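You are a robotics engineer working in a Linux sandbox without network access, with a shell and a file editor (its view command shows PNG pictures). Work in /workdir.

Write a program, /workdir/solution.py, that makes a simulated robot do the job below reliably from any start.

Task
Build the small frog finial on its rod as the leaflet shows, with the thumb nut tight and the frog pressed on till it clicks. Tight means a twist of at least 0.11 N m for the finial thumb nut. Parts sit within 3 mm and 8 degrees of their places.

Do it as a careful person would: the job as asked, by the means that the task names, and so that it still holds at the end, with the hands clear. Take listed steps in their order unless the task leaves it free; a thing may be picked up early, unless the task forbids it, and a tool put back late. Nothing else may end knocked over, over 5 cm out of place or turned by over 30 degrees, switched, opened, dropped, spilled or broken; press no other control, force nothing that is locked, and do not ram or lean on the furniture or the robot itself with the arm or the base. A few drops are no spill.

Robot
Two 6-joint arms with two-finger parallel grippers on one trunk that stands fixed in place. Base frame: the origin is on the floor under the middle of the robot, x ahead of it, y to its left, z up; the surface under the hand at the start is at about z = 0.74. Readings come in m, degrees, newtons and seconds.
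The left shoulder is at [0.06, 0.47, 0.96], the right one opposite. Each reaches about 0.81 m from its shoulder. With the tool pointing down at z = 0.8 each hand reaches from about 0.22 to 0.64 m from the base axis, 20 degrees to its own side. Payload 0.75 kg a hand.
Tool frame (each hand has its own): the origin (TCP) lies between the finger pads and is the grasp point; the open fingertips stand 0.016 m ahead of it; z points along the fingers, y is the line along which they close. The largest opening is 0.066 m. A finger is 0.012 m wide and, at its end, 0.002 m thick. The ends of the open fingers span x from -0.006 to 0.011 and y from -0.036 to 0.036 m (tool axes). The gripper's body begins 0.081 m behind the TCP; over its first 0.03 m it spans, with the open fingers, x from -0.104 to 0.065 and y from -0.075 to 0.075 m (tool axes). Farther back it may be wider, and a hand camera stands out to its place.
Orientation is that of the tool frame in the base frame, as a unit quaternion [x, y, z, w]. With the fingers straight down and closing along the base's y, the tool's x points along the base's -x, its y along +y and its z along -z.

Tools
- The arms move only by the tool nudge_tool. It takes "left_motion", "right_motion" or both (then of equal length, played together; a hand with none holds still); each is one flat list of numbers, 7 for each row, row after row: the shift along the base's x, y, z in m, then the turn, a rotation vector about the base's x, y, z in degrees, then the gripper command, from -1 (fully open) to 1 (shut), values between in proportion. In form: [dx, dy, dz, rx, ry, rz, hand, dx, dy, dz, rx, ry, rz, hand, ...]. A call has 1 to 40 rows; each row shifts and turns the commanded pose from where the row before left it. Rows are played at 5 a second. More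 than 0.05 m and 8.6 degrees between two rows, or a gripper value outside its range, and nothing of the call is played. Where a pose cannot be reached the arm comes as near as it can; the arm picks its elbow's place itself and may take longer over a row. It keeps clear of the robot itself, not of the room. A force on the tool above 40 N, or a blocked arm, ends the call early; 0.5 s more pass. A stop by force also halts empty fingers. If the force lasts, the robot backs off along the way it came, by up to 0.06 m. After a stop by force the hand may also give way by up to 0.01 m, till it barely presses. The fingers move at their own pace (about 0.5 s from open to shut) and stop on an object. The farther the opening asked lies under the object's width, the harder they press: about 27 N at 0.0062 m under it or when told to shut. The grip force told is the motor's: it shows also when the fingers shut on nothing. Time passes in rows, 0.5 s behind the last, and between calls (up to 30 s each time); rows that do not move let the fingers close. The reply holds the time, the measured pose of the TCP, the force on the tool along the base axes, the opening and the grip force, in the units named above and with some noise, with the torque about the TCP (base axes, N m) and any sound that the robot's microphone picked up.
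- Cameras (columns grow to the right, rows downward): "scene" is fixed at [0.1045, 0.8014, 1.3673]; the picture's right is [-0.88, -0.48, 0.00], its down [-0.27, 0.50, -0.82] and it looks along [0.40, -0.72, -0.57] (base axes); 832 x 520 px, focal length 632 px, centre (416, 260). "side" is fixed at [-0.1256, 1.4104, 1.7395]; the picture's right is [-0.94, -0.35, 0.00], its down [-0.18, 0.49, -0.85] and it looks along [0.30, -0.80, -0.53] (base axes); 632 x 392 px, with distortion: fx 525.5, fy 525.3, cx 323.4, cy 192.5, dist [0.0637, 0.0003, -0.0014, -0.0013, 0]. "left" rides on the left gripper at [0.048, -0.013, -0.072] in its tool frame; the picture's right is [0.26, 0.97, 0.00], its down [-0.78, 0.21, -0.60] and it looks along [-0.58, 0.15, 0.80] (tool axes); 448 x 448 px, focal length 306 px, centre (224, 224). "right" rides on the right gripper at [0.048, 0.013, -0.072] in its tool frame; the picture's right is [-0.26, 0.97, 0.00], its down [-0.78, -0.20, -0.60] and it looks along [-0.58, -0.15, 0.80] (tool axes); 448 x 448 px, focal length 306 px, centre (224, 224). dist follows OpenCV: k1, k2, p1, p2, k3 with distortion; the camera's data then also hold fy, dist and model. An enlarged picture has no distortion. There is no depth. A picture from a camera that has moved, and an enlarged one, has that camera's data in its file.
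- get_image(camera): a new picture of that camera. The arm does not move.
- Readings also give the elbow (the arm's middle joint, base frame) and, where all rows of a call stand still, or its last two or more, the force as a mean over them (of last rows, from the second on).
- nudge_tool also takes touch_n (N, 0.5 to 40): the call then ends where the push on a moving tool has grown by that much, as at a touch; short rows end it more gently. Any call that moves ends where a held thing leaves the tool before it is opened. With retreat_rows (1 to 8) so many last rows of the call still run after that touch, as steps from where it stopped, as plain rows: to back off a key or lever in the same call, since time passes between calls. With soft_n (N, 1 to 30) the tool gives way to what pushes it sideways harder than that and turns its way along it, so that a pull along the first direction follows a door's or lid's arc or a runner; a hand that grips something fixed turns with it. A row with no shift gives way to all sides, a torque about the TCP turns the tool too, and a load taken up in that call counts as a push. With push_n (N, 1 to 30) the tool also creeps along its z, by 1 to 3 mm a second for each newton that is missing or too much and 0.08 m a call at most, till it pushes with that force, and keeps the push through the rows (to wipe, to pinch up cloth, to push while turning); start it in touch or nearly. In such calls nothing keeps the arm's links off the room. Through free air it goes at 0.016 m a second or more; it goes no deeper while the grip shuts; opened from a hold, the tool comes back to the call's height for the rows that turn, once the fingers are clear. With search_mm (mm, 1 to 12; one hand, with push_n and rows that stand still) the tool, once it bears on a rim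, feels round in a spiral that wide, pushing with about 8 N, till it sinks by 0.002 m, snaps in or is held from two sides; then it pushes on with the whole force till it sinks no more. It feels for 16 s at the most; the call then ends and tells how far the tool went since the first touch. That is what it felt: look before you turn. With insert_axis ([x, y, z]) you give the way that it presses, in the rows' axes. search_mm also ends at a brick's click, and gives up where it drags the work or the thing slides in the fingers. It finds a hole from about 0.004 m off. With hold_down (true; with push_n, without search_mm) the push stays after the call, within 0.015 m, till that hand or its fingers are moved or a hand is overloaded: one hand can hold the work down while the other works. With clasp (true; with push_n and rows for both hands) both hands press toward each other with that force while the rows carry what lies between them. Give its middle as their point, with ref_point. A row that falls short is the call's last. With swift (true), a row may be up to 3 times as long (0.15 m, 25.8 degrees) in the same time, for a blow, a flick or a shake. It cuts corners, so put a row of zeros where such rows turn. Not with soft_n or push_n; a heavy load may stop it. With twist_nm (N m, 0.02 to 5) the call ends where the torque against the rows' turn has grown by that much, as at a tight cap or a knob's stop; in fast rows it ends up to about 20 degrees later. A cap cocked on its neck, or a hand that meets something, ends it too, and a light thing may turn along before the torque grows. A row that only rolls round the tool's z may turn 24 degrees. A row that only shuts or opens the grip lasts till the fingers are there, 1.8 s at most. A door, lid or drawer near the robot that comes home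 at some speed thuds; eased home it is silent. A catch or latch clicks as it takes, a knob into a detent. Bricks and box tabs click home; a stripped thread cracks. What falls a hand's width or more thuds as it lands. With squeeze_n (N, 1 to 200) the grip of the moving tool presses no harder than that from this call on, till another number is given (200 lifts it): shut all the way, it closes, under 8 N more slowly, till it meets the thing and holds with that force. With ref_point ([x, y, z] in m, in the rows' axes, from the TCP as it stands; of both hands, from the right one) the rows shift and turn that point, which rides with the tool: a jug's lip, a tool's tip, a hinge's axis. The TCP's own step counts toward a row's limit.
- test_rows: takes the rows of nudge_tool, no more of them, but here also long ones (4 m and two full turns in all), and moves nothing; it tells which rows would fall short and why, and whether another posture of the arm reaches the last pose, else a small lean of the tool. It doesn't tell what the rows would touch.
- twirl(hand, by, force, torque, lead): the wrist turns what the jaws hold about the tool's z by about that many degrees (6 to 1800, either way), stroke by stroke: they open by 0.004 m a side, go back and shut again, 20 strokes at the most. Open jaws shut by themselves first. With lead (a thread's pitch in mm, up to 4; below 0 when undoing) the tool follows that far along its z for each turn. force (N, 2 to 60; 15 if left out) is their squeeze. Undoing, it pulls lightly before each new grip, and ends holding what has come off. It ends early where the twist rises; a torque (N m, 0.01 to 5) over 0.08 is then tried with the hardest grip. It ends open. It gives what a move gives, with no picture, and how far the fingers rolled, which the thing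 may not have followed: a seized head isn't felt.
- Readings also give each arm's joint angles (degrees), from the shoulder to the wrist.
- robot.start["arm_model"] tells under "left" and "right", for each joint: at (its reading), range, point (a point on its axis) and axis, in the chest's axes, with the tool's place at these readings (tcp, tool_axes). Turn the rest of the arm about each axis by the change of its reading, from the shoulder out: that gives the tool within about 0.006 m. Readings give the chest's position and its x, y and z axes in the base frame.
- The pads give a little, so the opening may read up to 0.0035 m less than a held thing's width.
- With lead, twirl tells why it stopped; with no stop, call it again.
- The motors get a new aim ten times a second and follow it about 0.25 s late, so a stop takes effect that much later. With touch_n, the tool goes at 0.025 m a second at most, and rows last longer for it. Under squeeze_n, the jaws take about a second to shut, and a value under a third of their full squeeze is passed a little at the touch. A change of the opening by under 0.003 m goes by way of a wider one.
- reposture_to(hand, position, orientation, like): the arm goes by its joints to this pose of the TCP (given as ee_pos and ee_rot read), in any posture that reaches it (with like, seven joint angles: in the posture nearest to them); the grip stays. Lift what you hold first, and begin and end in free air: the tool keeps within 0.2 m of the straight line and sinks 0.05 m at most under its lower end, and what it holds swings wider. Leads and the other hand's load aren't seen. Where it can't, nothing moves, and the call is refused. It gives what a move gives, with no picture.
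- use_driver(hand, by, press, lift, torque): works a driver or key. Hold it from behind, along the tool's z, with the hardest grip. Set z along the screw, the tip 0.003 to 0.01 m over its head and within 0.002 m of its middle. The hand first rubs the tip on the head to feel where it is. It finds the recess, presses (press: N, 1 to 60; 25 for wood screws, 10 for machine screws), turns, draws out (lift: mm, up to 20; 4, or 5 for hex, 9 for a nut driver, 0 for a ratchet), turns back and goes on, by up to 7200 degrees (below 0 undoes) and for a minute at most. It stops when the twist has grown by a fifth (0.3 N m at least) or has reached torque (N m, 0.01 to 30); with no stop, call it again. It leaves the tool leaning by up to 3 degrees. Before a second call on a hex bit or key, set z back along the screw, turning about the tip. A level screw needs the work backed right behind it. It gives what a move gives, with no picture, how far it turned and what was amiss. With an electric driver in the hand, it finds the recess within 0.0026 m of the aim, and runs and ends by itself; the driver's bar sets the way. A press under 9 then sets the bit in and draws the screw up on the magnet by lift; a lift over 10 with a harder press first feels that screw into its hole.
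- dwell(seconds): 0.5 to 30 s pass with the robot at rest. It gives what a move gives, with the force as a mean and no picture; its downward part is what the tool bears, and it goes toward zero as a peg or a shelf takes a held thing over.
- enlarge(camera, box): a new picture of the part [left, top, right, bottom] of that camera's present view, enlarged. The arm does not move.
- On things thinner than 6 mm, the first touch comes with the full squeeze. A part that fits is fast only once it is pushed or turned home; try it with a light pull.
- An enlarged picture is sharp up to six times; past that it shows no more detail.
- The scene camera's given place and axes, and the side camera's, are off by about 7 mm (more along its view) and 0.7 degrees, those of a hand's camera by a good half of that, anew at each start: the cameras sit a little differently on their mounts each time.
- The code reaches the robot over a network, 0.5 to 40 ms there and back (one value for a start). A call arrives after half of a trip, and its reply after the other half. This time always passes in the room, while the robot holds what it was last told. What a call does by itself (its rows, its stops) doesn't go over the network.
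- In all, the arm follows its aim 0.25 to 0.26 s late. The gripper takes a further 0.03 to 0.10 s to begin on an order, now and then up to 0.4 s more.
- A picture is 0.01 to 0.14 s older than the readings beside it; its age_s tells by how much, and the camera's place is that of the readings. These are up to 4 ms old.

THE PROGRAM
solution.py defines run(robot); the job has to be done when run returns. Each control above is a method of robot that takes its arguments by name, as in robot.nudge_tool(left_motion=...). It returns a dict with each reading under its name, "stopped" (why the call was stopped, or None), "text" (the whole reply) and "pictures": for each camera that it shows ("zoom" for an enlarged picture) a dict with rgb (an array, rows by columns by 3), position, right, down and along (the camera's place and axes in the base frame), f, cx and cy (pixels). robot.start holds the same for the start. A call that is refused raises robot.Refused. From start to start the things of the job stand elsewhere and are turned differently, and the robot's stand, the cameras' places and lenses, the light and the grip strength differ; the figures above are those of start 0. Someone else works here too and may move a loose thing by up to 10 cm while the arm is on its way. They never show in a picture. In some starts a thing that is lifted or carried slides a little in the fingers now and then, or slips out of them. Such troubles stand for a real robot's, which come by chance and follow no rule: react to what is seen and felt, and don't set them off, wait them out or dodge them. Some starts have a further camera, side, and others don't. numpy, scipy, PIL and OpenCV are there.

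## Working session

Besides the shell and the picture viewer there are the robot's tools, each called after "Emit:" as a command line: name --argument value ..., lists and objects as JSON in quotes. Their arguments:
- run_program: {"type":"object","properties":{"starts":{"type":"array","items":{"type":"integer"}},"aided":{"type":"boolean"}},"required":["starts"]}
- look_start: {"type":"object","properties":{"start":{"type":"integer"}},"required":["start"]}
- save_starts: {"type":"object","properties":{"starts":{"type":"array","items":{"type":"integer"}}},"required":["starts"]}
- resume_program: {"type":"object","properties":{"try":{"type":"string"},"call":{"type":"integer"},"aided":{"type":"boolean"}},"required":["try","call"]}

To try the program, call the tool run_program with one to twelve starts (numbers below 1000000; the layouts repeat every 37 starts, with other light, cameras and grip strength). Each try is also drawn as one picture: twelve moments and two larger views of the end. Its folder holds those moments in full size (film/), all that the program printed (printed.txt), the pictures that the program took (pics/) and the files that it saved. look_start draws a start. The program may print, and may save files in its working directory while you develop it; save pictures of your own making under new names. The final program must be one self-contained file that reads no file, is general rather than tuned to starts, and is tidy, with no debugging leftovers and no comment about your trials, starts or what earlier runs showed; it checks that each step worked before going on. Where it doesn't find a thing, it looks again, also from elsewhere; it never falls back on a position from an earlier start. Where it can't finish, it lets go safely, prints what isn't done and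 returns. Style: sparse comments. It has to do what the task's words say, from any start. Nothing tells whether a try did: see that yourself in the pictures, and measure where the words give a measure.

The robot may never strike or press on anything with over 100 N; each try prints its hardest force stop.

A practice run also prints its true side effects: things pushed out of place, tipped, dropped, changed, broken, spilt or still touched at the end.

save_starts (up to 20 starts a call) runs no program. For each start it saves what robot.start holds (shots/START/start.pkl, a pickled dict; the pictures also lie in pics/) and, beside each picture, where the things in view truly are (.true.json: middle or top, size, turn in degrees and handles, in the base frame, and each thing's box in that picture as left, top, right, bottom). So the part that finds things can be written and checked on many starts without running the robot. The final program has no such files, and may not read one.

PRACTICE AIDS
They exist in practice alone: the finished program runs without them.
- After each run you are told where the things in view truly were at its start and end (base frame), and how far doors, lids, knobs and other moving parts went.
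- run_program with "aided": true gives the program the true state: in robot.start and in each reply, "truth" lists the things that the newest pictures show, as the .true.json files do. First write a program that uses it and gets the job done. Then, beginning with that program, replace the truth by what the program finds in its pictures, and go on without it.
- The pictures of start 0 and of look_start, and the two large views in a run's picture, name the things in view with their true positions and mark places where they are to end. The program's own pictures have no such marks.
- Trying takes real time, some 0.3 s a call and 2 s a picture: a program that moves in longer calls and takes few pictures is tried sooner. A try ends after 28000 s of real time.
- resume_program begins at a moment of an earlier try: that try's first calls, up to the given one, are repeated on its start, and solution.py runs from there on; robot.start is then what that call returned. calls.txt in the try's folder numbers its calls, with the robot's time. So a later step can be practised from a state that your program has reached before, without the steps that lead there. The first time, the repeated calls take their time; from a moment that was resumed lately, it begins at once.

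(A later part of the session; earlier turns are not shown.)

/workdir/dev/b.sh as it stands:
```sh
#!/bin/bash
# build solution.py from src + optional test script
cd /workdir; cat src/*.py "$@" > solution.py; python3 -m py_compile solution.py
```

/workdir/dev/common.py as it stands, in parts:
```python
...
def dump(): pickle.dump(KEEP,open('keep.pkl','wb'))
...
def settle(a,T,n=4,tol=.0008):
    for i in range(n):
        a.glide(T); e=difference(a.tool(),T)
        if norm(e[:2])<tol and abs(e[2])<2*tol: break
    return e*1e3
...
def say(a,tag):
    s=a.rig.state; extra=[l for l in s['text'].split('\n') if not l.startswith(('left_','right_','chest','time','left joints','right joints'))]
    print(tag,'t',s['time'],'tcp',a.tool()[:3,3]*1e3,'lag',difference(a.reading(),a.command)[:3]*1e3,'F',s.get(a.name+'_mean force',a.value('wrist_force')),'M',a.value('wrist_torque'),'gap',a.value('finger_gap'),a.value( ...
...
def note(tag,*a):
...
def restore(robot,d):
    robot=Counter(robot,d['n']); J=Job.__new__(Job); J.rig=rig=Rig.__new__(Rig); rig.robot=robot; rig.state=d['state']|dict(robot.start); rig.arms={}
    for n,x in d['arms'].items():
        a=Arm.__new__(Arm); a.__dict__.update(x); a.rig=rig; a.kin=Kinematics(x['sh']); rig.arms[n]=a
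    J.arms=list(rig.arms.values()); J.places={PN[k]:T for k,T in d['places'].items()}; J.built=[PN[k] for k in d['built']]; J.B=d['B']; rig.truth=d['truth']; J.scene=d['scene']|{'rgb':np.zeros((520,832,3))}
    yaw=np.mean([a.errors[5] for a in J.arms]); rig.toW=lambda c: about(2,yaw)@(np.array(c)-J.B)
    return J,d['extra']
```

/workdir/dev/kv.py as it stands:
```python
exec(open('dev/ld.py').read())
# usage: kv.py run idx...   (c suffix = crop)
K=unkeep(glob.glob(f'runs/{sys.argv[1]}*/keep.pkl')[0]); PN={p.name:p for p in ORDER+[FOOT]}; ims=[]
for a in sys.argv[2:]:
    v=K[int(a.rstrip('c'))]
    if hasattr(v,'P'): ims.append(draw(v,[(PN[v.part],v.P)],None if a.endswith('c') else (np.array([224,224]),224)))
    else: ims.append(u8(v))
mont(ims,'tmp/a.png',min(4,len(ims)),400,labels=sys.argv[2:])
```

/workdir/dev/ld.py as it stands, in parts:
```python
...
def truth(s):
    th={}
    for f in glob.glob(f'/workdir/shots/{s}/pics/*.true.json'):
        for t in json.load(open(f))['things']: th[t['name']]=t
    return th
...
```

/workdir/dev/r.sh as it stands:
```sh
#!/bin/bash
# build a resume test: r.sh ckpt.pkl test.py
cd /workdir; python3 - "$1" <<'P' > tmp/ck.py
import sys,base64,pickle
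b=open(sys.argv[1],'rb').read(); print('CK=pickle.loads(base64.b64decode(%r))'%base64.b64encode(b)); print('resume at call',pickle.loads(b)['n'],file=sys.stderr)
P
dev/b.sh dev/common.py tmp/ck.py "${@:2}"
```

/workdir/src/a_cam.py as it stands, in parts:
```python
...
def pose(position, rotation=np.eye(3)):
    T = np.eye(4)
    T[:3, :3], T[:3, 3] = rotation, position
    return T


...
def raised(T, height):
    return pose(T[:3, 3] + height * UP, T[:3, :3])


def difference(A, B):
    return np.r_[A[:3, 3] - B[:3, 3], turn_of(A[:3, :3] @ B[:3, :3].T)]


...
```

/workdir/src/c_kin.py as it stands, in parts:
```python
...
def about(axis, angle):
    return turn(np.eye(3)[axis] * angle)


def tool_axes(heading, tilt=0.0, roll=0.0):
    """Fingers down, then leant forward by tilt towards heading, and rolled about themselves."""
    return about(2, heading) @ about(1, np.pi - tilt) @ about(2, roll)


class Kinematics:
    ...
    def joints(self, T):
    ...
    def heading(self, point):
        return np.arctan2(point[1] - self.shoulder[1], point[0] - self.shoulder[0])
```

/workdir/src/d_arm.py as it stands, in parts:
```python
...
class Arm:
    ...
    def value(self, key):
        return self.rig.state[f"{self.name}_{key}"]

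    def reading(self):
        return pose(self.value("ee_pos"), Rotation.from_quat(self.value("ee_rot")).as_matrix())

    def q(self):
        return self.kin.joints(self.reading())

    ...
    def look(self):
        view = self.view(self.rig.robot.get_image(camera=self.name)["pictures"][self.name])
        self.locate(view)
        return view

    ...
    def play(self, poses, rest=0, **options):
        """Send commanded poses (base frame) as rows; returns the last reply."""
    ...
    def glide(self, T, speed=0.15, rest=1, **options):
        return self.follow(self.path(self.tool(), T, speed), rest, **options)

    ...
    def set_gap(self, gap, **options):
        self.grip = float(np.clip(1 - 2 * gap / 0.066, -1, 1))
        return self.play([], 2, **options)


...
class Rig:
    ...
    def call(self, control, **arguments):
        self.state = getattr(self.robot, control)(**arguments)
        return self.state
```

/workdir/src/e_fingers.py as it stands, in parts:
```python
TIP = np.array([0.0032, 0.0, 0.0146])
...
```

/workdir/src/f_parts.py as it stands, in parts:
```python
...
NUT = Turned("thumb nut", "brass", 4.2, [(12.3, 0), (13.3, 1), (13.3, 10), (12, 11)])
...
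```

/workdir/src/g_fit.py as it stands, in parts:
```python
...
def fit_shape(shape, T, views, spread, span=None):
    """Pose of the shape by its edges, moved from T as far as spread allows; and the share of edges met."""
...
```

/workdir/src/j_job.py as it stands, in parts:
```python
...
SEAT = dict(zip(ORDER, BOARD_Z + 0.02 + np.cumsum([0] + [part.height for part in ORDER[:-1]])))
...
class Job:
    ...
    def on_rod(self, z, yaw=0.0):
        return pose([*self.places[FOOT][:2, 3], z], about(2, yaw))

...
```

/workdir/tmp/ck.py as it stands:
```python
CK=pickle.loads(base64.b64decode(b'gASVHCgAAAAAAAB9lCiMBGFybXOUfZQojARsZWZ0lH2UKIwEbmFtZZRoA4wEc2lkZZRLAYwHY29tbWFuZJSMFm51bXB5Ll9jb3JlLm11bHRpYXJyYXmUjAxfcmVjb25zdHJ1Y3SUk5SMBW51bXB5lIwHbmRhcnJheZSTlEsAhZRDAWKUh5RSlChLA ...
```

Emit:
resume_program --try "015_start2" --call 265 --aided true

```text
start 2: the program ran to its end; ended at 578 s after 158 calls; force stops 0; side effects: none; picture: runs/016_start2/film.png
truly, at the start (base frame, m): weighted finial foot middle [0.408, -0.09, 0.841], turned 176.0 degrees; plinth disc middle [0.469, -0.284, 0.755], turned -108.0 degrees; waisted spool middle [0.656, 0.126, 0.764], turned -136.0 degrees; bead ring middle [0.525, 0.238, 0.754], turned -98.0 degrees; flared cup middle [0.531, -0.041, 0.757], turned -100.0 degrees; finial ball middle [0.614, -0.051, 0.774], turned -145.0 degrees; neck collar middle [0.463, -0.2, 0.756], turned -87.0 degrees; lily pad middle [0.402, 0.066, 0.753], turned 13.0 degrees; finial thumb nut middle [0.527, -0.21, 0.754], turned 78.0 degrees; little frog middle [0.566, -0.318, 0.768], turned 125.0 degrees; finial project board middle [0.515, -0.032, 0.744], turned -90.0 degrees
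truly, at the end (base frame, m): weighted finial foot middle [0.411, -0.088, 0.841], turned 177.0 degrees; plinth disc middle [0.411, -0.088, 0.775], turned -70.0 degrees; waisted spool middle [0.412, -0.088, 0.796], turned -166.0 degrees; bead ring middle [0.411, -0.087, 0.816], turned -99.0 degrees; flared cup middle [0.412, -0.087, 0.829], turned -81.0 degrees; finial ball middle [0.411, -0.088, 0.862], turned -161.0 degrees; neck collar middle [0.411, -0.088, 0.894], turned 139.0 degrees; lily pad middle [0.403, 0.067, 0.753], turned 13.0 degrees; finial thumb nut middle [0.411, -0.088, 0.906], turned 83.0 degrees; little frog middle [0.567, -0.318, 0.768], turned 125.0 degrees; finial project board middle [0.515, -0.032, 0.744], turned -90.0 degrees; finial leaflet middle [0.819, -0.035, 0.873], turned -92.0 degrees
nut [13 fix [0.3 0.2 0.1]] 0.2619 [ 0.4   0.21  1.72 -0.    0.    0.  ]
   truth [0.411, -0.088, 0.908] -29.0 [0.411, -0.088, 0.841] 176.0
stroke 13 [ 0.    0.01 -0.01 -0.03 -0.01] 0.0259 t 530.5 tcp [-103.47  -55.01  916.52] lag [-2.42 -0.73 -0.48] F [-0.69, 0.34, 5.27] M [0.09, 0.06, 0.01] gap 0.0259 12.5 None []
nut [14 fix [-0.3 -0.1 -0.1]] 0.2369 [ 0.36  0.11  1.71 -0.    0.    0.  ]
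   truth [0.411, -0.088, 0.908] -150.0 [0.411, -0.088, 0.841] 176.0
stroke 14 [ 0.03 -0.02 -0.06 -0.01 -0.02] 0.0256 t 540.5 tcp [-103.9   -54.41  917.1 ] lag [-2.92 -0.33  0.12] F [0.88, 2.13, 7.71] M [-0.08, 0.17, 0.02] gap 0.0257 13.3 None []
nut [15 fix [ 0.  -0.2  0. ]] 0.2632 [ 0.52  0.26  3.67 -0.    0.    0.  ]
   truth [0.411, -0.088, 0.908] 91.0 [0.411, -0.088, 0.841] 176.0
stroke 15 [-0.02  0.01 -0.03 -0.06 -0.04] 0.0257 t 550.5 tcp [-104.2   -54.33  916.36] lag [-3.02 -0.33 -0.58] F [0.45, 1.5, 5.9] M [0.07, 0.06, 0.04] gap 0.0257 12.9 None []
nut [16 fix [-0.4  0.2 -0.4]] 0.2372 [ 0.29 -0.2   1.5  -0.    0.    0.  ]
   truth [0.411, -0.088, 0.907] -29.0 [0.411, -0.088, 0.841] 176.0
stroke 16 [-0.02 -0.02 -0.02 -0.04  0.01] 0.0256 t 560.6 tcp [-104.6   -54.28  915.61] lag [-3.62 -0.23 -1.18] F [-0.35, 2.06, 1.67] M [-0.07, 0.19, 0.0] gap 0.0256 12.5 None []
nut [17 fix [-0.4 -0.4 -0.1]] 0.2477 [ 0.56  0.51 -0.51 -0.    0.   -0.  ]
   truth [0.411, -0.088, 0.907] -149.0 [0.411, -0.088, 0.841] 176.0
stroke 17 [-0.   -0.07 -0.03 -0.06 -0.09] 0.0256 t 570.8 tcp [-104.16  -54.13  915.97] lag [-3.12 -0.33 -0.88] F [1.05, 1.89, 1.73] M [-0.02, 0.12, 0.09] gap 0.0256 12.2 None []
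nut [18 fix [0.4 0.  0.4]] 0.2941 [ 0.43 -0.61  3.38 -0.    0.   -0.  ]
   truth [0.411, -0.088, 0.906] 92.0 [0.411, -0.088, 0.841] 176.0
      play r 4 1.1 [0. 0. 0.] [0. 0. 0.] q [ 46.4  35.   65.7   2.1  79.5 -41.4] cmd [ 46.4  35.   65.7   2.1  79.5 -41.4] ['stopped in row 3 (right hand): the torque grew by the amount asked; the commanded pose is now the measured one']
stroke 18 [-0.01  0.09] 0.0257 t 576.6 tcp [-104.28  -60.53  914.84] lag [0. 0. 0.] F [-2.4, -4.0, 0.9] M [0.08, -0.06, -0.09] gap 0.0253 12.0 stopped in row 3 (right hand): the torque grew by the amount asked; the commanded pose is now the measured one ['stopped in row 3 (right hand): the torque grew by the amount asked; the commanded pose is now the measured one']
CKPT snug call 420
nut [19 fix [-0.   0.1  0.1]] 0.2323 [ 0.04 -0.27  4.79  0.    0.   -0.  ]
   truth [0.411, -0.088, 0.906] 83.0 [0.411, -0.088, 0.841] 177.0
```

```bash
cd /workdir; cat runs/016_start2/printed.txt | cut -c1-230 | head -52; cat runs/016_start2/calls.txt | tail -8; python3 dev/kv.py 016 0 1 5 10 14 17 18 19
```

```text
relief t 383.6 tcp [-103.84  -54.8   923.17] lag [-2.86 -0.04  5.19] F [-3.13, -1.66, 6.5] M [0.03, -0.07, 0.02] gap 0.0255 32.6 None []
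[46.14 35.21 63.67  3.62 80.83 -3.35]
open t 384.8 tcp [-103.46  -54.89  921.86] lag [-2.46 -0.14  3.89] F [-1.82, -1.71, 1.2] M [-0.03, 0.06, 0.0] gap 0.0403 0.1 None []
nut [0 fix [ 0.4  0.1 -0.3]] 0.5957 [-0.61 -0.36  7.96 -0.   -0.    0.  ]
   truth [0.409, -0.09, 0.914] 94.0 [0.409, -0.09, 0.841] 177.0
[ 0.7  -0.41  0.76]
placed t 393.9 tcp [-104.68  -57.89  919.36] lag [-2.92 -0.93  2.92] F [-0.1, 0.3, 1.5] M [-0.04, 0.01, -0.02] gap 0.0403 0.1 None []
[ 46.57  34.2   66.09   2.47  78.72 -59.67]
stroke 0 [ 0.01 -0.01 -0.02 -0.04 -0.04] 0.0255 t 401.4 tcp [-103.16  -56.72  915.79] lag [-2.32 -2.43 -0.98] F [-3.11, -3.55, -0.03] M [0.03, -0.1, 0.04] gap 0.0257 15.9 None []
nut [1 fix [-0.2  0.5  0.2]] 0.5906 [-0.09 -0.45  7.05 -0.    0.    0.  ]
   truth [0.409, -0.089, 0.913] -29.0 [0.409, -0.089, 0.841] 177.0
stroke 1 [-0.02 -0.05 -0.01 -0.01 -0.02] 0.0256 t 411.2 tcp [-104.26  -56.3   914.27] lag [-3.62 -1.83 -2.58] F [-2.43, -1.88, 4.7] M [-0.03, 0.05, 0.02] gap 0.0256 12.8 None []
nut [2 fix [ 0.3 -0.7 -0.1]] 0.6147 [ 0.06 -0.51  6.67 -0.    0.    0.  ]
   truth [0.409, -0.089, 0.913] -150.0 [0.409, -0.089, 0.841] 177.0
stroke 2 [ 0.01 -0.02 -0.03 -0.05 -0.08] 0.0254 t 421.1 tcp [-103.74  -56.45  914.67] lag [-2.82 -2.03 -2.18] F [-3.47, -3.27, 0.31] M [0.07, 0.02, 0.08] gap 0.0254 12.7 None []
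nut [3 fix [0.2 0.3 0.1]] 0.6112 [ 0.17 -0.44  6.27 -0.   -0.   -0.  ]
   truth [0.409, -0.089, 0.913] 90.0 [0.409, -0.089, 0.841] 177.0
stroke 3 [ 0.03 -0.   -0.04 -0.04 -0.03] 0.0256 t 431.3 tcp [-104.11  -56.09  914.42] lag [-3.22 -1.53 -2.38] F [-1.91, -1.5, 4.17] M [-0.01, 0.01, 0.03] gap 0.0255 12.9 None []
nut [4 fix [-0.2  0.1  0.3]] 0.5959 [ 0.36 -0.15  5.96 -0.    0.   -0.  ]
   truth [0.409, -0.089, 0.912] -29.0 [0.409, -0.089, 0.841] 177.0
stroke 4 [ 0.   -0.04 -0.   -0.03 -0.06] 0.0258 t 441.3 tcp [-104.35  -56.19  915.63] lag [-3.42 -1.73 -1.28] F [-3.06, -2.39, 0.31] M [0.06, 0.03, 0.06] gap 0.0258 12.8 None []
nut [5 fix [-0. -0.  0.]] 0.6178 [ 0.55 -0.12  5.71 -0.    0.   -0.  ]
   truth [0.41, -0.089, 0.912] -150.0 [0.41, -0.089, 0.841] 177.0
stroke 5 [-0.   -0.05 -0.03 -0.05 -0.03] 0.0256 t 451.3 tcp [-104.02  -55.8   914.59] lag [-3.02 -1.43 -2.28] F [-2.74, -2.55, -0.01] M [0.06, -0.03, 0.03] gap 0.0255 12.0 None []
nut [6 fix [-0.2  0.  -0.2]] 0.6062 [ 0.75 -0.01  5.07 -0.    0.   -0.  ]
   truth [0.41, -0.089, 0.911] 90.0 [0.41, -0.089, 0.841] 176.0
stroke 6 [ 0.01 -0.03 -0.01 -0.02 -0.03] 0.0257 t 461.1 tcp [-103.91  -55.75  914.93] lag [-3.02 -1.43 -1.88] F [-3.02, -1.49, 1.92] M [0.06, 0.07, 0.03] gap 0.0257 12.8 None []
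nut [7 fix [ 0.  -0.1  0.5]] 0.6106 [ 0.85 -0.06  5.01 -0.    0.   -0.  ]
   truth [0.41, -0.089, 0.911] -30.0 [0.41, -0.089, 0.841] 176.0
stroke 7 [-0.   -0.02 -0.03 -0.01  0.  ] 0.0256 t 470.9 tcp [-103.71  -55.08  914.77] lag [-2.82 -0.93 -2.28] F [-1.91, -0.93, 5.12] M [0.1, 0.05, 0.0] gap 0.0256 11.7 None []
nut [8 fix [ 0.2 -0.1  0.1]] 0.6185 [ 0.96 -0.19  4.93 -0.    0.   -0.  ]
   truth [0.41, -0.088, 0.91] -151.0 [0.41, -0.088, 0.841] 176.0
stroke 8 [-0.01 -0.05 -0.   -0.06 -0.02] 0.0256 t 480.7 tcp [-104.43  -55.34  914.91] lag [-3.52 -1.23 -2.18] F [-0.63, 0.96, 0.2] M [0.04, 0.01, 0.02] gap 0.0259 12.7 None []
nut [9 fix [ 0.4 -0.2 -0. ]] 0.6432 [ 1.05 -0.16  4.46 -0.    0.   -0.  ]
   truth [0.41, -0.088, 0.91] 91.0 [0.41, -0.088, 0.841] 176.0
stroke 9 [ 0.01 -0.03  0.02 -0.01 -0.01] 0.0255 t 490.6 tcp [-103.92  -55.34  915.47] lag [-2.82 -1.13 -1.58] F [-0.96, -0.11, 4.85] M [-0.12, 0.15, 0.01] gap 0.0255 13.0 None []
nut [10 fix [ 0.2 -0.1 -0.3]] 0.6546 [ 1.12 -0.03  3.85 -0.    0.   -0.  ]
   truth [0.41, -0.088, 0.91] -30.0 [0.41, -0.088, 0.841] 176.0
stroke 10 [ 0.01 -0.03 -0.05  0.02 -0.03] 0.0255 t 500.6 tcp [-104.29  -55.14  915.19] lag [-3.12 -0.83 -1.78] F [0.15, 1.18, 2.09] M [-0.16, 0.09, 0.03] gap 0.0255 12.5 None []
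nut [11 fix [-0.6  0.2  0.1]] 0.2597 [ 0.54 -0.    2.85 -0.   -0.   -0.  ]
   truth [0.41, -0.088, 0.909] -149.0 [0.41, -0.088, 0.841] 176.0
stroke 11 [-0.01 -0.04 -0.06 -0.02 -0.01] 0.0254 t 510.6 tcp [-104.5   -54.87  915.91] lag [-3.42 -0.73 -0.98] F [-0.89, 0.65, 1.17] M [-0.08, 0.1, 0.01] gap 0.0254 12.7 None []
nut [12 fix [ 0.2 -0.2  0. ]] 0.2651 [ 0.27  0.38  1.32 -0.    0.    0.  ]
   truth [0.411, -0.088, 0.909] 91.0 [0.411, -0.088, 0.841] 176.0
stroke 12 [ 0.02 -0.02 -0.07 -0.   -0.05] 0.0256 t 520.5 tcp [-104.22  -54.79  917.03] lag [-3.12 -0.63  0.02] F [-0.69, 1.01, 2.06] M [-0.08, 0.14, 0.05] gap 0.0256 13.1 None []
nut [13 fix [0.3 0.2 0.1]] 0.2619 [ 0.4   0.21  1.72 -0.    0.    0.  ]
   truth [0.411, -0.088, 0.908] -29.0 [0.411, -0.088, 0.841] 176.0
stroke 13 [ 0.    0.01 -0.01 -0.03 -0.01] 0.0259 t 530.5 tcp [-103.47  -55.01  916.52] lag [-2.42 -0.73 -0.48] F [-0.69, 0.34, 5.27] M [0.09, 0.06, 0.01] gap 0.0259 12.5 None []
nut [14 fix [-0.3 -0.1 -0.1]] 0.2369 [ 0.36  0.11  1.71 -0.    0.    0.  ]
   truth [0.411, -0.088, 0.908] -150.0 [0.411, -0.088, 0.841] 176.0
stroke 14 [ 0.03 -0.02 -0.06 -0.01 -0.02] 0.0256 t 540.5 tcp [-103.9   -54.41  917.1 ] lag [-2.92 -0.33  0.12] F [0.88, 2.13, 7.71] M [-0.08, 0.17, 0.02] gap 0.0257 13.3 None []
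nut [15 fix [ 0.  -0.2  0. ]] 0.2632 [ 0.52  0.26  3.67 -0.    0.    0.  ]
416 571.9 s nudge_tool
417 573.9 s nudge_tool
418 573.9 s get_image
419 575.5 s nudge_tool
420 576.6 s nudge_tool
421 577.8 s nudge_tool
422 577.8 s get_image
423 577.9 s enlarge
```

View /workdir/tmp/a.png

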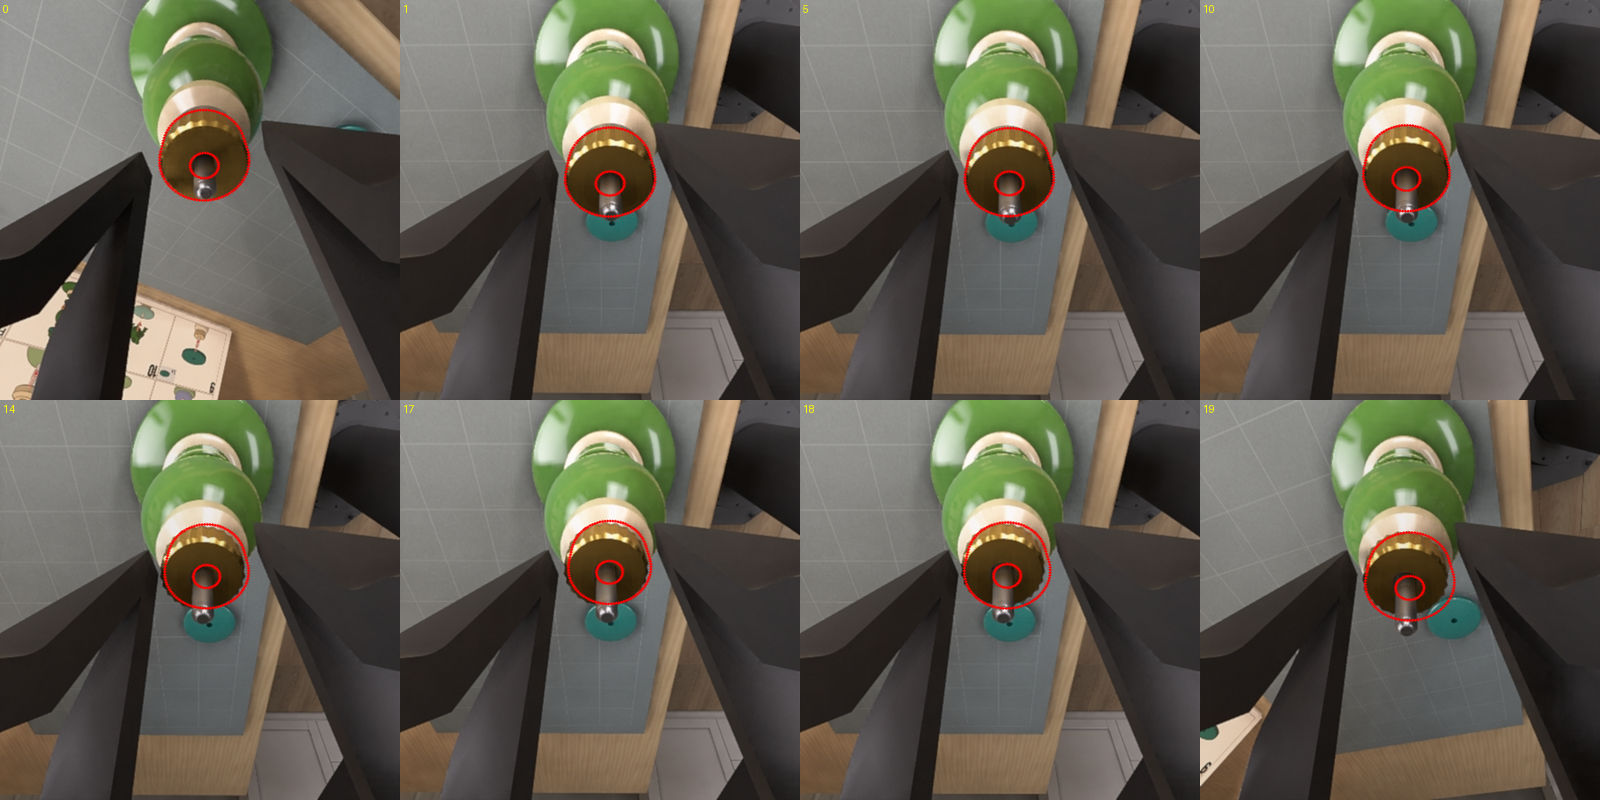

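```bash
cd /workdir; cat > tmp/t8.py <<'E'
def roll(a,deg,step=20,rest=1,**o):
    n=int(np.ceil(abs(deg)/step)); C=a.command
    return a.play([C@pose([0,0,0],about(2,np.radians(deg*(k+1)/n))) for k in range(n)],rest,**o)
def tq(a): return float(np.dot(a.value('wrist_torque'),a.reading()[:3,2]))
def tru(J,a):
    a.rig.call('get_image',camera=a.name); t=J.rig.truth['finial thumb nut']; f=J.rig.truth['weighted finial foot']; return t['centre'],t['yaw'],f['centre'],f['yaw'],f['tilt']
def run(robot):
  J,X=restore(robot,CK); a=J.rig.arms[X['arm']]; a.grip=1-2*.036/.066
  try:
    v=a.look(); T,s=fit_shape(NUT,J.on_rod(SEAT[NUT]),[v],[.004,.004,.0005,0,0,0],[.005,.005,0]); note('nut',v,NUT,T,s,difference(T,J.on_rod(SEAT[NUT]))*1e3)
    axes=tool_axes(a.heading(J.on_rod(0)[:3,3]),0,-1.0)
    G=pose(np.r_[T[:2,3],SEAT[NUT]+.002]-axes@[0,0,TIP[2]],axes)
    a.glide(raised(G,.012),.05); print(a.settle(G,across=.0006,along=.001)*1e3); say(a,'placed')
    for rep in range(2):
        for d in (3,3,3,-3,-3,-3,-3):
            roll(a,d,20,3); print('free',d,np.degrees(a.kin.joints(a.command)-a.q())[5].round(2),round(tq(a),3))
    a.set_gap(0,squeeze_n=200); say(a,'shut'); print(tru(J,a))
    for k in range(40):
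        roll(a,2,20,3); x=[l for l in a.rig.state['text'].split('\n') if not l.startswith(('left_','right_','chest','time','left joints','right joints'))]
        print(k,'q5',np.degrees(a.q()[5]).round(2),'lag',np.degrees(a.kin.joints(a.command)-a.q()).round(2),'tq',round(tq(a),3),a.value('finger_gap'),x,*tru(J,a))
  finally: dump()
E
dev/r.sh runs/016_start2/snug.pkl tmp/t8.py
```

```text
resume at call 420
```

Emit:
resume_program --try "016_start2" --call 423 --aided true

```text
start 2: the program crashed; ended at 604 s after 23 calls; force stops 0; side effects: finial nut is still touched; picture: runs/017_start2/film.png
truly, at the start (base frame, m): weighted finial foot middle [0.408, -0.09, 0.841], turned 176.0 degrees; plinth disc middle [0.469, -0.284, 0.755], turned -108.0 degrees; waisted spool middle [0.656, 0.126, 0.764], turned -136.0 degrees; bead ring middle [0.525, 0.238, 0.754], turned -98.0 degrees; flared cup middle [0.531, -0.041, 0.757], turned -100.0 degrees; finial ball middle [0.614, -0.051, 0.774], turned -145.0 degrees; neck collar middle [0.463, -0.2, 0.756], turned -87.0 degrees; lily pad middle [0.402, 0.066, 0.753], turned 13.0 degrees; finial thumb nut middle [0.527, -0.21, 0.754], turned 78.0 degrees; little frog middle [0.566, -0.318, 0.768], turned 125.0 degrees; finial project board middle [0.515, -0.032, 0.744], turned -90.0 degrees
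truly, at the end (base frame, m): weighted finial foot middle [0.411, -0.088, 0.841], turned 177.0 degrees; plinth disc middle [0.411, -0.088, 0.775], turned -70.0 degrees; waisted spool middle [0.412, -0.088, 0.796], turned -166.0 degrees; bead ring middle [0.411, -0.087, 0.816], turned -99.0 degrees; flared cup middle [0.412, -0.087, 0.829], turned -81.0 degrees; finial ball middle [0.411, -0.088, 0.862], turned -161.0 degrees; neck collar middle [0.411, -0.088, 0.894], turned 139.0 degrees; lily pad middle [0.403, 0.067, 0.753], turned 13.0 degrees; finial thumb nut middle [0.411, -0.088, 0.906], turned 83.0 degrees; little frog middle [0.567, -0.318, 0.768], turned 125.0 degrees; finial project board middle [0.515, -0.032, 0.744], turned -90.0 degrees; finial leaflet middle [0.819, -0.035, 0.873], turned -92.0 degrees
nut [0 fix [ 0.1 -0.2  0.1]] 0.5344 [ 1.53  0.95  0.13  0.   -0.    0.  ]
[-1.02  1.12  0.94]
placed t 584.9 tcp [-104.86  -55.41  918.54] lag [1.12 0.69 8.83] F [-0.7, -1.5, 0.8] M [0.06, -0.08, 0.03] gap 0.0364 0.0 None []
free 3 1.15 -0.011
free 3 1.51 -0.004
free 3 1.28 -0.005
free -3 0.46 0.006
free -3 0.69 -0.01
free -3 1.14 -0.004
free -3 1.16 -0.001
free 3 1.23 -0.033
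free 3 1.42 0.016
free 3 1.52 -0.025
free -3 0.77 -0.015
free -3 0.95 -0.017
free -3 0.8 0.016
free -3 0.96 0.028
shut t 604.5 tcp [-105.23  -53.61  915.56] lag [0.62 2.59 5.83] F [0.63, 0.66, 1.91] M [0.0, 0.17, -0.02] gap 0.0259 33.0 None []
([0.411, -0.088, 0.906], 83.0, [0.411, -0.088, 0.841], 177.0, 0)
Traceback (most recent call last):
  File "solution.py", line 1093, in run
    roll(a,2,20,3); x=[l for l in a.rig.state['text'].split('\n') if not l.startswith(('left_','right_','chest','time','left joints','right joints'))]
    ~~~~^^^^^^^^^^
  File "solution.py", line 1077, in roll
    return a.play([C@pose([0,0,0],about(2,np.radians(deg*(k+1)/n))) for k in range(n)],rest,**o)
           ~~~~~~^^^^^^^^^^^^^^^^^^^^^^^^^^^^^^^^^^^^^^^^^^^^^^^^^^^^^^^^^^^^^^^^^^^^^^^^^^^^^^^
  File "solution.py", line 1047, in play2
    t=self.rig.state['time']; poses=list(poses); r=_play(self,poses,rest,**o)
      ~~~~~~~~~~~~~~^^^^^^^^
KeyError: 'time'
```

```bash
cd /workdir; sed -i "s/    a.rig.call('get_image',camera=a.name); t=/    [J.rig.truth.update({t['name']:t}) for t in a.rig.robot.get_image(camera=a.name)['truth']]; t=/" tmp/t8.py; dev/r.sh runs/016_start2/snug.pkl tmp/t8.py
```

```text
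resume at call 420
```

Emit:
resume_program --try "016_start2" --call 423 --aided true

```text
start 2: the program ran to its end; ended at 658 s after 103 calls; force stops 0; side effects: finial collar is still touched; finial nut is still touched; picture: runs/018_start2/film.png
truly, at the start (base frame, m): weighted finial foot middle [0.408, -0.09, 0.841], turned 176.0 degrees; plinth disc middle [0.469, -0.284, 0.755], turned -108.0 degrees; waisted spool middle [0.656, 0.126, 0.764], turned -136.0 degrees; bead ring middle [0.525, 0.238, 0.754], turned -98.0 degrees; flared cup middle [0.531, -0.041, 0.757], turned -100.0 degrees; finial ball middle [0.614, -0.051, 0.774], turned -145.0 degrees; neck collar middle [0.463, -0.2, 0.756], turned -87.0 degrees; lily pad middle [0.402, 0.066, 0.753], turned 13.0 degrees; finial thumb nut middle [0.527, -0.21, 0.754], turned 78.0 degrees; little frog middle [0.566, -0.318, 0.768], turned 125.0 degrees; finial project board middle [0.515, -0.032, 0.744], turned -90.0 degrees
truly, at the end (base frame, m): weighted finial foot middle [0.41, -0.089, 0.841], turned 174.0 degrees; plinth disc middle [0.41, -0.089, 0.775], turned -76.0 degrees; waisted spool middle [0.411, -0.089, 0.796], turned -176.0 degrees; bead ring middle [0.41, -0.088, 0.816], turned -110.0 degrees; flared cup middle [0.411, -0.088, 0.829], turned -94.0 degrees; finial ball middle [0.411, -0.088, 0.862], turned 180.0 degrees; neck collar middle [0.411, -0.089, 0.894], turned 114.0 degrees; lily pad middle [0.403, 0.067, 0.753], turned 13.0 degrees; finial thumb nut middle [0.41, -0.089, 0.906], turned 19.0 degrees; little frog middle [0.567, -0.318, 0.768], turned 125.0 degrees; finial project board middle [0.515, -0.032, 0.744], turned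 -90.0 degrees; finial leaflet middle [0.819, -0.035, 0.873], turned -92.0 degrees
0
21 q5 -21.84 lag [0.02 0.52 0.39 0.1  0.11 1.52] tq -0.154 0.0255 [] [0.411, -0.088, 0.906] 53.0 [0.411, -0.088, 0.841] 176.0 0
22 q5 -19.78 lag [ 0.02  0.45  0.49  0.08 -0.01  1.46] tq -0.125 0.0255 [] [0.411, -0.088, 0.906] 51.0 [0.411, -0.088, 0.841] 176.0 0
23 q5 -17.86 lag [ 0.08  0.37  0.67  0.09 -0.08  1.54] tq -0.147 0.0255 [] [0.411, -0.088, 0.906] 49.0 [0.411, -0.088, 0.841] 176.0 0
24 q5 -15.43 lag [-0.03  0.33  0.75  0.41 -0.29  1.11] tq -0.161 0.0255 [] [0.411, -0.088, 0.906] 47.0 [0.411, -0.088, 0.841] 176.0 0
25 q5 -13.85 lag [-0.02  0.32  0.74  0.42 -0.26  1.53] tq -0.129 0.0255 [] [0.411, -0.088, 0.906] 46.0 [0.411, -0.088, 0.841] 175.0 0
26 q5 -11.83 lag [ 0.04  0.26  0.84  0.28 -0.35  1.51] tq -0.148 0.0255 [] [0.411, -0.088, 0.906] 44.0 [0.411, -0.088, 0.841] 175.0 0
27 q5 -9.9 lag [-0.02  0.34  0.71  0.43 -0.2   1.58] tq -0.14 0.0255 [] [0.411, -0.088, 0.906] 42.0 [0.411, -0.088, 0.841] 175.0 0
28 q5 -7.96 lag [-0.01  0.36  0.68  0.44 -0.17  1.64] tq -0.169 0.0255 [] [0.411, -0.088, 0.906] 40.0 [0.411, -0.088, 0.841] 175.0 0
29 q5 -5.8 lag [-0.01  0.37  0.65  0.44 -0.13  1.49] tq -0.15 0.0255 [] [0.411, -0.088, 0.906] 38.0 [0.411, -0.088, 0.841] 175.0 0
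30 q5 -3.71 lag [-0.04  0.27  0.82  0.52 -0.32  1.39] tq -0.161 0.0256 [] [0.411, -0.088, 0.906] 36.0 [0.411, -0.088, 0.841] 175.0 0
31 q5 -1.62 lag [-0.1   0.33  0.7   0.68 -0.19  1.3 ] tq -0.18 0.0256 [] [0.411, -0.088, 0.906] 34.0 [0.411, -0.088, 0.841] 175.0 0
32 q5 0.26 lag [-0.08  0.26  0.83  0.64 -0.34  1.43] tq -0.17 0.0256 [] [0.411, -0.088, 0.906] 32.0 [0.411, -0.088, 0.841] 175.0 0
33 q5 2.41 lag [-0.13  0.38  0.6   0.64 -0.21  1.28] tq -0.199 0.0256 [] [0.411, -0.088, 0.906] 30.0 [0.411, -0.088, 0.841] 175.0 0
34 q5 4.93 lag [-0.23  0.09  1.12  0.92 -0.92  0.75] tq -0.19 0.0256 [] [0.41, -0.089, 0.906] 28.0 [0.41, -0.089, 0.841] 175.0 0
35 q5 6.5 lag [-0.29  0.14  1.04  1.07 -0.83  1.18] tq -0.19 0.0256 [] [0.41, -0.089, 0.906] 27.0 [0.41, -0.089, 0.841] 175.0 0
36 q5 8.63 lag [-0.33  0.1   1.09  1.17 -0.88  1.06] tq -0.16 0.0256 [] [0.41, -0.089, 0.906] 25.0 [0.41, -0.089, 0.841] 174.0 0
37 q5 10.54 lag [-0.33  0.14  1.02  1.17 -0.84  1.14] tq -0.181 0.0256 [] [0.41, -0.089, 0.906] 23.0 [0.41, -0.089, 0.841] 174.0 0
38 q5 12.8 lag [-0.38  0.16  0.97  1.33 -0.77  0.89] tq -0.19 0.0256 [] [0.41, -0.089, 0.906] 21.0 [0.41, -0.089, 0.841] 174.0 0
39 q5 14.57 lag [-0.36  0.12  1.05  1.27 -0.9   1.11] tq -0.151 0.0256 [] [0.41, -0.089, 0.906] 19.0 [0.41, -0.089, 0.841] 174.0 0
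```

```bash
cd /workdir; tail -41 runs/018_start2/printed.txt | cut -c1-200
```

```text
([0.411, -0.088, 0.906], 83.0, [0.411, -0.088, 0.841], 177.0, 0)
0 q5 -64.33 lag [ 0.27  0.28  0.73 -0.88 -0.25  2.01] tq -0.1 0.0261 [] [0.411, -0.088, 0.906] 82.0 [0.411, -0.088, 0.841] 176.0 0
1 q5 -62.38 lag [ 0.28  0.39  0.53 -0.89 -0.01  2.06] tq -0.107 0.0261 [] [0.411, -0.088, 0.906] 80.0 [0.411, -0.088, 0.841] 176.0 0
2 q5 -60.4 lag [ 0.28  0.32  0.66 -0.87 -0.14  2.08] tq -0.097 0.0261 [] [0.411, -0.088, 0.906] 78.0 [0.411, -0.088, 0.841] 176.0 0
3 q5 -58.36 lag [ 0.29  0.34  0.63 -0.86 -0.08  2.04] tq -0.123 0.0261 [] [0.411, -0.088, 0.906] 76.0 [0.411, -0.088, 0.841] 176.0 0
4 q5 -56.23 lag [ 0.29  0.37  0.56 -0.85 -0.01  1.91] tq -0.12 0.026 [] [0.411, -0.088, 0.906] 74.0 [0.411, -0.088, 0.841] 176.0 0
5 q5 -54.27 lag [ 0.29  0.3   0.69 -0.84 -0.14  1.95] tq -0.111 0.026 [] [0.411, -0.088, 0.906] 72.0 [0.411, -0.088, 0.841] 176.0 0
6 q5 -52.33 lag [ 0.3   0.33  0.63 -0.83 -0.07  2.01] tq -0.103 0.026 [] [0.411, -0.088, 0.906] 72.0 [0.411, -0.088, 0.841] 176.0 0
7 q5 -50.38 lag [ 0.3   0.3   0.72 -0.82 -0.19  2.06] tq -0.132 0.026 [] [0.411, -0.088, 0.906] 71.0 [0.411, -0.088, 0.841] 176.0 0
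8 q5 -48.43 lag [ 0.29  0.46  0.41 -0.82  0.11  2.12] tq -0.145 0.0255 [] [0.411, -0.088, 0.906] 70.0 [0.411, -0.088, 0.841] 176.0 0
9 q5 -46.42 lag [ 0.26  0.41  0.51 -0.69 -0.01  2.11] tq -0.094 0.0254 [] [0.411, -0.088, 0.906] 70.0 [0.411, -0.088, 0.841] 176.0 0
10 q5 -43.76 lag [ 0.21  0.4   0.57 -0.56 -0.12  1.44] tq -0.06 0.0253 [] [0.411, -0.088, 0.906] 70.0 [0.411, -0.088, 0.841] 176.0 0
11 q5 -42.15 lag [ 0.23  0.39  0.59 -0.56 -0.1   1.83] tq -0.126 0.0256 [] [0.411, -0.088, 0.906] 69.0 [0.411, -0.088, 0.841] 176.0 0
12 q5 -40.04 lag [ 0.22  0.42  0.53 -0.55 -0.03  1.72] tq -0.132 0.0255 [] [0.411, -0.088, 0.906] 69.0 [0.411, -0.088, 0.841] 176.0 0
13 q5 -38.03 lag [ 0.18  0.43  0.53 -0.42 -0.02  1.71] tq -0.121 0.0255 [] [0.411, -0.088, 0.906] 67.0 [0.411, -0.088, 0.841] 176.0 0
14 q5 -36.23 lag [ 0.23  0.48  0.44 -0.53  0.07  1.92] tq -0.191 0.0255 [] [0.411, -0.088, 0.906] 66.0 [0.411, -0.088, 0.841] 176.0 0
15 q5 -33.92 lag [ 0.1   0.52  0.39 -0.17  0.09  1.6 ] tq -0.154 0.0255 [] [0.411, -0.088, 0.906] 64.0 [0.411, -0.088, 0.841] 176.0 0
16 q5 -32.03 lag [ 0.14  0.54  0.35 -0.28  0.15  1.72] tq -0.172 0.0255 [] [0.411, -0.088, 0.906] 63.0 [0.411, -0.088, 0.841] 176.0 0
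17 q5 -30.01 lag [ 0.1   0.55  0.33 -0.15  0.17  1.69] tq -0.162 0.0255 [] [0.411, -0.088, 0.906] 61.0 [0.411, -0.088, 0.841] 176.0 0
18 q5 -28.05 lag [ 0.1   0.56  0.32 -0.14  0.21  1.73] tq -0.165 0.0255 [] [0.411, -0.088, 0.906] 59.0 [0.411, -0.088, 0.841] 176.0 0
19 q5 -25.85 lag [ 0.06  0.51  0.4  -0.03  0.07  1.53] tq -0.145 0.0255 [] [0.411, -0.088, 0.906] 57.0 [0.411, -0.088, 0.841] 176.0 0
20 q5 -23.81 lag [0.01 0.51 0.4  0.09 0.08 1.49] tq -0.112 0.0255 [] [0.411, -0.088, 0.906] 55.0 [0.411, -0.088, 0.841] 176.0 0
21 q5 -21.84 lag [0.02 0.52 0.39 0.1  0.11 1.52] tq -0.154 0.0255 [] [0.411, -0.088, 0.906] 53.0 [0.411, -0.088, 0.841] 176.0 0
22 q5 -19.78 lag [ 0.02  0.45  0.49  0.08 -0.01  1.46] tq -0.125 0.0255 [] [0.411, -0.088, 0.906] 51.0 [0.411, -0.088, 0.841] 176.0 0
23 q5 -17.86 lag [ 0.08  0.37  0.67  0.09 -0.08  1.54] tq -0.147 0.0255 [] [0.411, -0.088, 0.906] 49.0 [0.411, -0.088, 0.841] 176.0 0
24 q5 -15.43 lag [-0.03  0.33  0.75  0.41 -0.29  1.11] tq -0.161 0.0255 [] [0.411, -0.088, 0.906] 47.0 [0.411, -0.088, 0.841] 176.0 0
25 q5 -13.85 lag [-0.02  0.32  0.74  0.42 -0.26  1.53] tq -0.129 0.0255 [] [0.411, -0.088, 0.906] 46.0 [0.411, -0.088, 0.841] 175.0 0
26 q5 -11.83 lag [ 0.04  0.26  0.84  0.28 -0.35  1.51] tq -0.148 0.0255 [] [0.411, -0.088, 0.906] 44.0 [0.411, -0.088, 0.841] 175.0 0
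27 q5 -9.9 lag [-0.02  0.34  0.71  0.43 -0.2   1.58] tq -0.14 0.0255 [] [0.411, -0.088, 0.906] 42.0 [0.411, -0.088, 0.841] 175.0 0
28 q5 -7.96 lag [-0.01  0.36  0.68  0.44 -0.17  1.64] tq -0.169 0.0255 [] [0.411, -0.088, 0.906] 40.0 [0.411, -0.088, 0.841] 175.0 0
29 q5 -5.8 lag [-0.01  0.37  0.65  0.44 -0.13  1.49] tq -0.15 0.0255 [] [0.411, -0.088, 0.906] 38.0 [0.411, -0.088, 0.841] 175.0 0
30 q5 -3.71 lag [-0.04  0.27  0.82  0.52 -0.32  1.39] tq -0.161 0.0256 [] [0.411, -0.088, 0.906] 36.0 [0.411, -0.088, 0.841] 175.0 0
31 q5 -1.62 lag [-0.1   0.33  0.7   0.68 -0.19  1.3 ] tq -0.18 0.0256 [] [0.411, -0.088, 0.906] 34.0 [0.411, -0.088, 0.841] 175.0 0
32 q5 0.26 lag [-0.08  0.26  0.83  0.64 -0.34  1.43] tq -0.17 0.0256 [] [0.411, -0.088, 0.906] 32.0 [0.411, -0.088, 0.841] 175.0 0
33 q5 2.41 lag [-0.13  0.38  0.6   0.64 -0.21  1.28] tq -0.199 0.0256 [] [0.411, -0.088, 0.906] 30.0 [0.411, -0.088, 0.841] 175.0 0
34 q5 4.93 lag [-0.23  0.09  1.12  0.92 -0.92  0.75] tq -0.19 0.0256 [] [0.41, -0.089, 0.906] 28.0 [0.41, -0.089, 0.841] 175.0 0
35 q5 6.5 lag [-0.29  0.14  1.04  1.07 -0.83  1.18] tq -0.19 0.0256 [] [0.41, -0.089, 0.906] 27.0 [0.41, -0.089, 0.841] 175.0 0
36 q5 8.63 lag [-0.33  0.1   1.09  1.17 -0.88  1.06] tq -0.16 0.0256 [] [0.41, -0.089, 0.906] 25.0 [0.41, -0.089, 0.841] 174.0 0
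37 q5 10.54 lag [-0.33  0.14  1.02  1.17 -0.84  1.14] tq -0.181 0.0256 [] [0.41, -0.089, 0.906] 23.0 [0.41, -0.089, 0.841] 174.0 0
38 q5 12.8 lag [-0.38  0.16  0.97  1.33 -0.77  0.89] tq -0.19 0.0256 [] [0.41, -0.089, 0.906] 21.0 [0.41, -0.089, 0.841] 174.0 0
39 q5 14.57 lag [-0.36  0.12  1.05  1.27 -0.9   1.11] tq -0.151 0.0256 [] [0.41, -0.089, 0.906] 19.0 [0.41, -0.089, 0.841] 174.0 0
```

```bash
cd /workdir; python3 - <<'E'
s=open('tmp/t8.py').read()
s=s.replace("SEAT[NUT]+.002]","SEAT[NUT]+.005]").replace(",0,-1.0)",",0,-2.0)").replace("for rep in range(2)","for rep in range(0)").replace("roll(a,2,20,3)","roll(a,6,3,3)")
open('tmp/t8.py','w').write(s)
E
dev/r.sh runs/016_start2/snug.pkl tmp/t8.py
```

```text
resume at call 420
```

Emit:
resume_program --try "016_start2" --call 423 --aided true

```text
start 2: the program ran to its end; ended at 651 s after 89 calls; force stops 0; side effects: finial foot is still touched; picture: runs/019_start2/film.png
truly, at the start (base frame, m): weighted finial foot middle [0.408, -0.09, 0.841], turned 176.0 degrees; plinth disc middle [0.469, -0.284, 0.755], turned -108.0 degrees; waisted spool middle [0.656, 0.126, 0.764], turned -136.0 degrees; bead ring middle [0.525, 0.238, 0.754], turned -98.0 degrees; flared cup middle [0.531, -0.041, 0.757], turned -100.0 degrees; finial ball middle [0.614, -0.051, 0.774], turned -145.0 degrees; neck collar middle [0.463, -0.2, 0.756], turned -87.0 degrees; lily pad middle [0.402, 0.066, 0.753], turned 13.0 degrees; finial thumb nut middle [0.527, -0.21, 0.754], turned 78.0 degrees; little frog middle [0.566, -0.318, 0.768], turned 125.0 degrees; finial project board middle [0.515, -0.032, 0.744], turned -90.0 degrees
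truly, at the end (base frame, m): weighted finial foot middle [0.416, -0.08, 0.841], turned 142.0 degrees; plinth disc middle [0.416, -0.08, 0.775], turned -106.0 degrees; waisted spool middle [0.416, -0.08, 0.796], turned 157.0 degrees; bead ring middle [0.416, -0.079, 0.816], turned -137.0 degrees; flared cup middle [0.417, -0.08, 0.829], turned -121.0 degrees; finial ball middle [0.416, -0.079, 0.862], turned 158.0 degrees; neck collar middle [0.416, -0.08, 0.894], turned 96.0 degrees; lily pad middle [0.403, 0.067, 0.753], turned 13.0 degrees; finial thumb nut middle [0.416, -0.08, 0.906], turned 15.0 degrees; little frog middle [0.567, -0.318, 0.768], turned 125.0 degrees; finial project board middle [0.516, -0.032, 0.744], turned -90.0 degrees; finial leaflet middle [0.819, -0.035, 0.873], turned -92.0 degrees
 [] [0.42, -0.077, 0.908] 16.0 [0.418, -0.079, 0.843] 143.0 2
21 q5 16.53 lag [-0.23 -0.04  0.01  0.46 -0.26 -0.04] tq -0.029 0.0 [] [0.42, -0.077, 0.908] 16.0 [0.418, -0.079, 0.843] 143.0 2
22 q5 22.5 lag [-0.36  0.04 -0.13  0.62 -0.14 -0.01] tq -0.037 0.0 [] [0.42, -0.077, 0.908] 16.0 [0.418, -0.079, 0.843] 143.0 2
23 q5 28.53 lag [-0.42 -0.   -0.05  0.72 -0.2  -0.05] tq -0.008 0.0 [] [0.42, -0.077, 0.908] 15.0 [0.418, -0.078, 0.843] 142.0 2
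24 q5 34.55 lag [-0.42 -0.08  0.11  0.66 -0.5  -0.06] tq 0.001 0.0 [] [0.42, -0.078, 0.908] 15.0 [0.418, -0.079, 0.843] 142.0 2
25 q5 40.65 lag [-0.52 -0.09  0.12  0.75 -0.53 -0.16] tq -0.027 0.0 [] [0.42, -0.078, 0.908] 15.0 [0.418, -0.079, 0.843] 142.0 2
26 q5 46.7 lag [-0.5  -0.07  0.14  0.66 -0.6  -0.21] tq -0.008 0.0 [] [0.42, -0.078, 0.908] 15.0 [0.418, -0.079, 0.843] 142.0 2
27 q5 52.85 lag [-0.66 -0.07  0.2   0.88 -1.04 -0.36] tq 0.042 0.0 [] [0.418, -0.079, 0.907] 15.0 [0.417, -0.08, 0.842] 143.0 1
28 q5 58.3 lag [-0.71 -0.15  0.42  0.86 -1.13  0.19] tq -0.029 0.0 [] [0.418, -0.079, 0.907] 15.0 [0.417, -0.08, 0.842] 142.0 1
29 q5 65.01 lag [-0.5  -0.09  0.83  1.51 -1.69 -0.53] tq 0.018 0.0 [] [0.416, -0.079, 0.907] 15.0 [0.416, -0.079, 0.842] 142.0 0
30 q5 71.1 lag [-0.51 -0.22  1.38  1.69 -1.71 -0.61] tq -0.021 0.0 [] [0.416, -0.08, 0.906] 15.0 [0.416, -0.08, 0.841] 142.0 0
31 q5 77.22 lag [-0.56 -0.16  1.24  1.56 -1.57 -0.73] tq -0.016 0.0 [] [0.416, -0.08, 0.906] 15.0 [0.416, -0.08, 0.841] 142.0 0
32 q5 82.84 lag [-0.59 -0.38  1.62  1.47 -2.01 -0.35] tq -0.052 0.0 [] [0.416, -0.08, 0.906] 15.0 [0.416, -0.08, 0.841] 142.0 0
33 q5 89.05 lag [-0.72 -0.6   2.01  1.63 -2.47 -0.56] tq -0.017 0.0 [] [0.416, -0.08, 0.906] 15.0 [0.416, -0.08, 0.841] 142.0 0
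34 q5 95.26 lag [-0.77 -0.68  2.17  1.53 -2.57 -0.77] tq -0.008 0.0 [] [0.416, -0.08, 0.906] 15.0 [0.416, -0.08, 0.841] 142.0 0
35 q5 101.12 lag [-0.8  -0.77  2.28  1.75 -2.86 -0.63] tq -0.001 0.0 [] [0.416, -0.08, 0.906] 15.0 [0.416, -0.08, 0.841] 142.0 0
36 q5 107.04 lag [-0.73 -0.75  2.23  1.4  -2.77 -0.55] tq -0.026 0.0 [] [0.416, -0.08, 0.906] 15.0 [0.416, -0.08, 0.841] 142.0 0
37 q5 113.04 lag [-0.75 -1.16  2.95  1.26 -3.52 -0.55] tq -0.032 0.0 [] [0.416, -0.08, 0.906] 15.0 [0.416, -0.08, 0.841] 142.0 0
38 q5 119.0 lag [-0.91 -1.16  3.01  1.38 -3.52 -0.52] tq 0.022 0.0 [] [0.416, -0.08, 0.906] 15.0 [0.416, -0.08, 0.841] 142.0 0
39 q5 124.65 lag [-0.86 -1.36  3.39  1.18 -4.02 -0.16] tq -0.007 0.0 [] [0.416, -0.08, 0.906] 15.0 [0.416, -0.08, 0.841] 142.0 0
```

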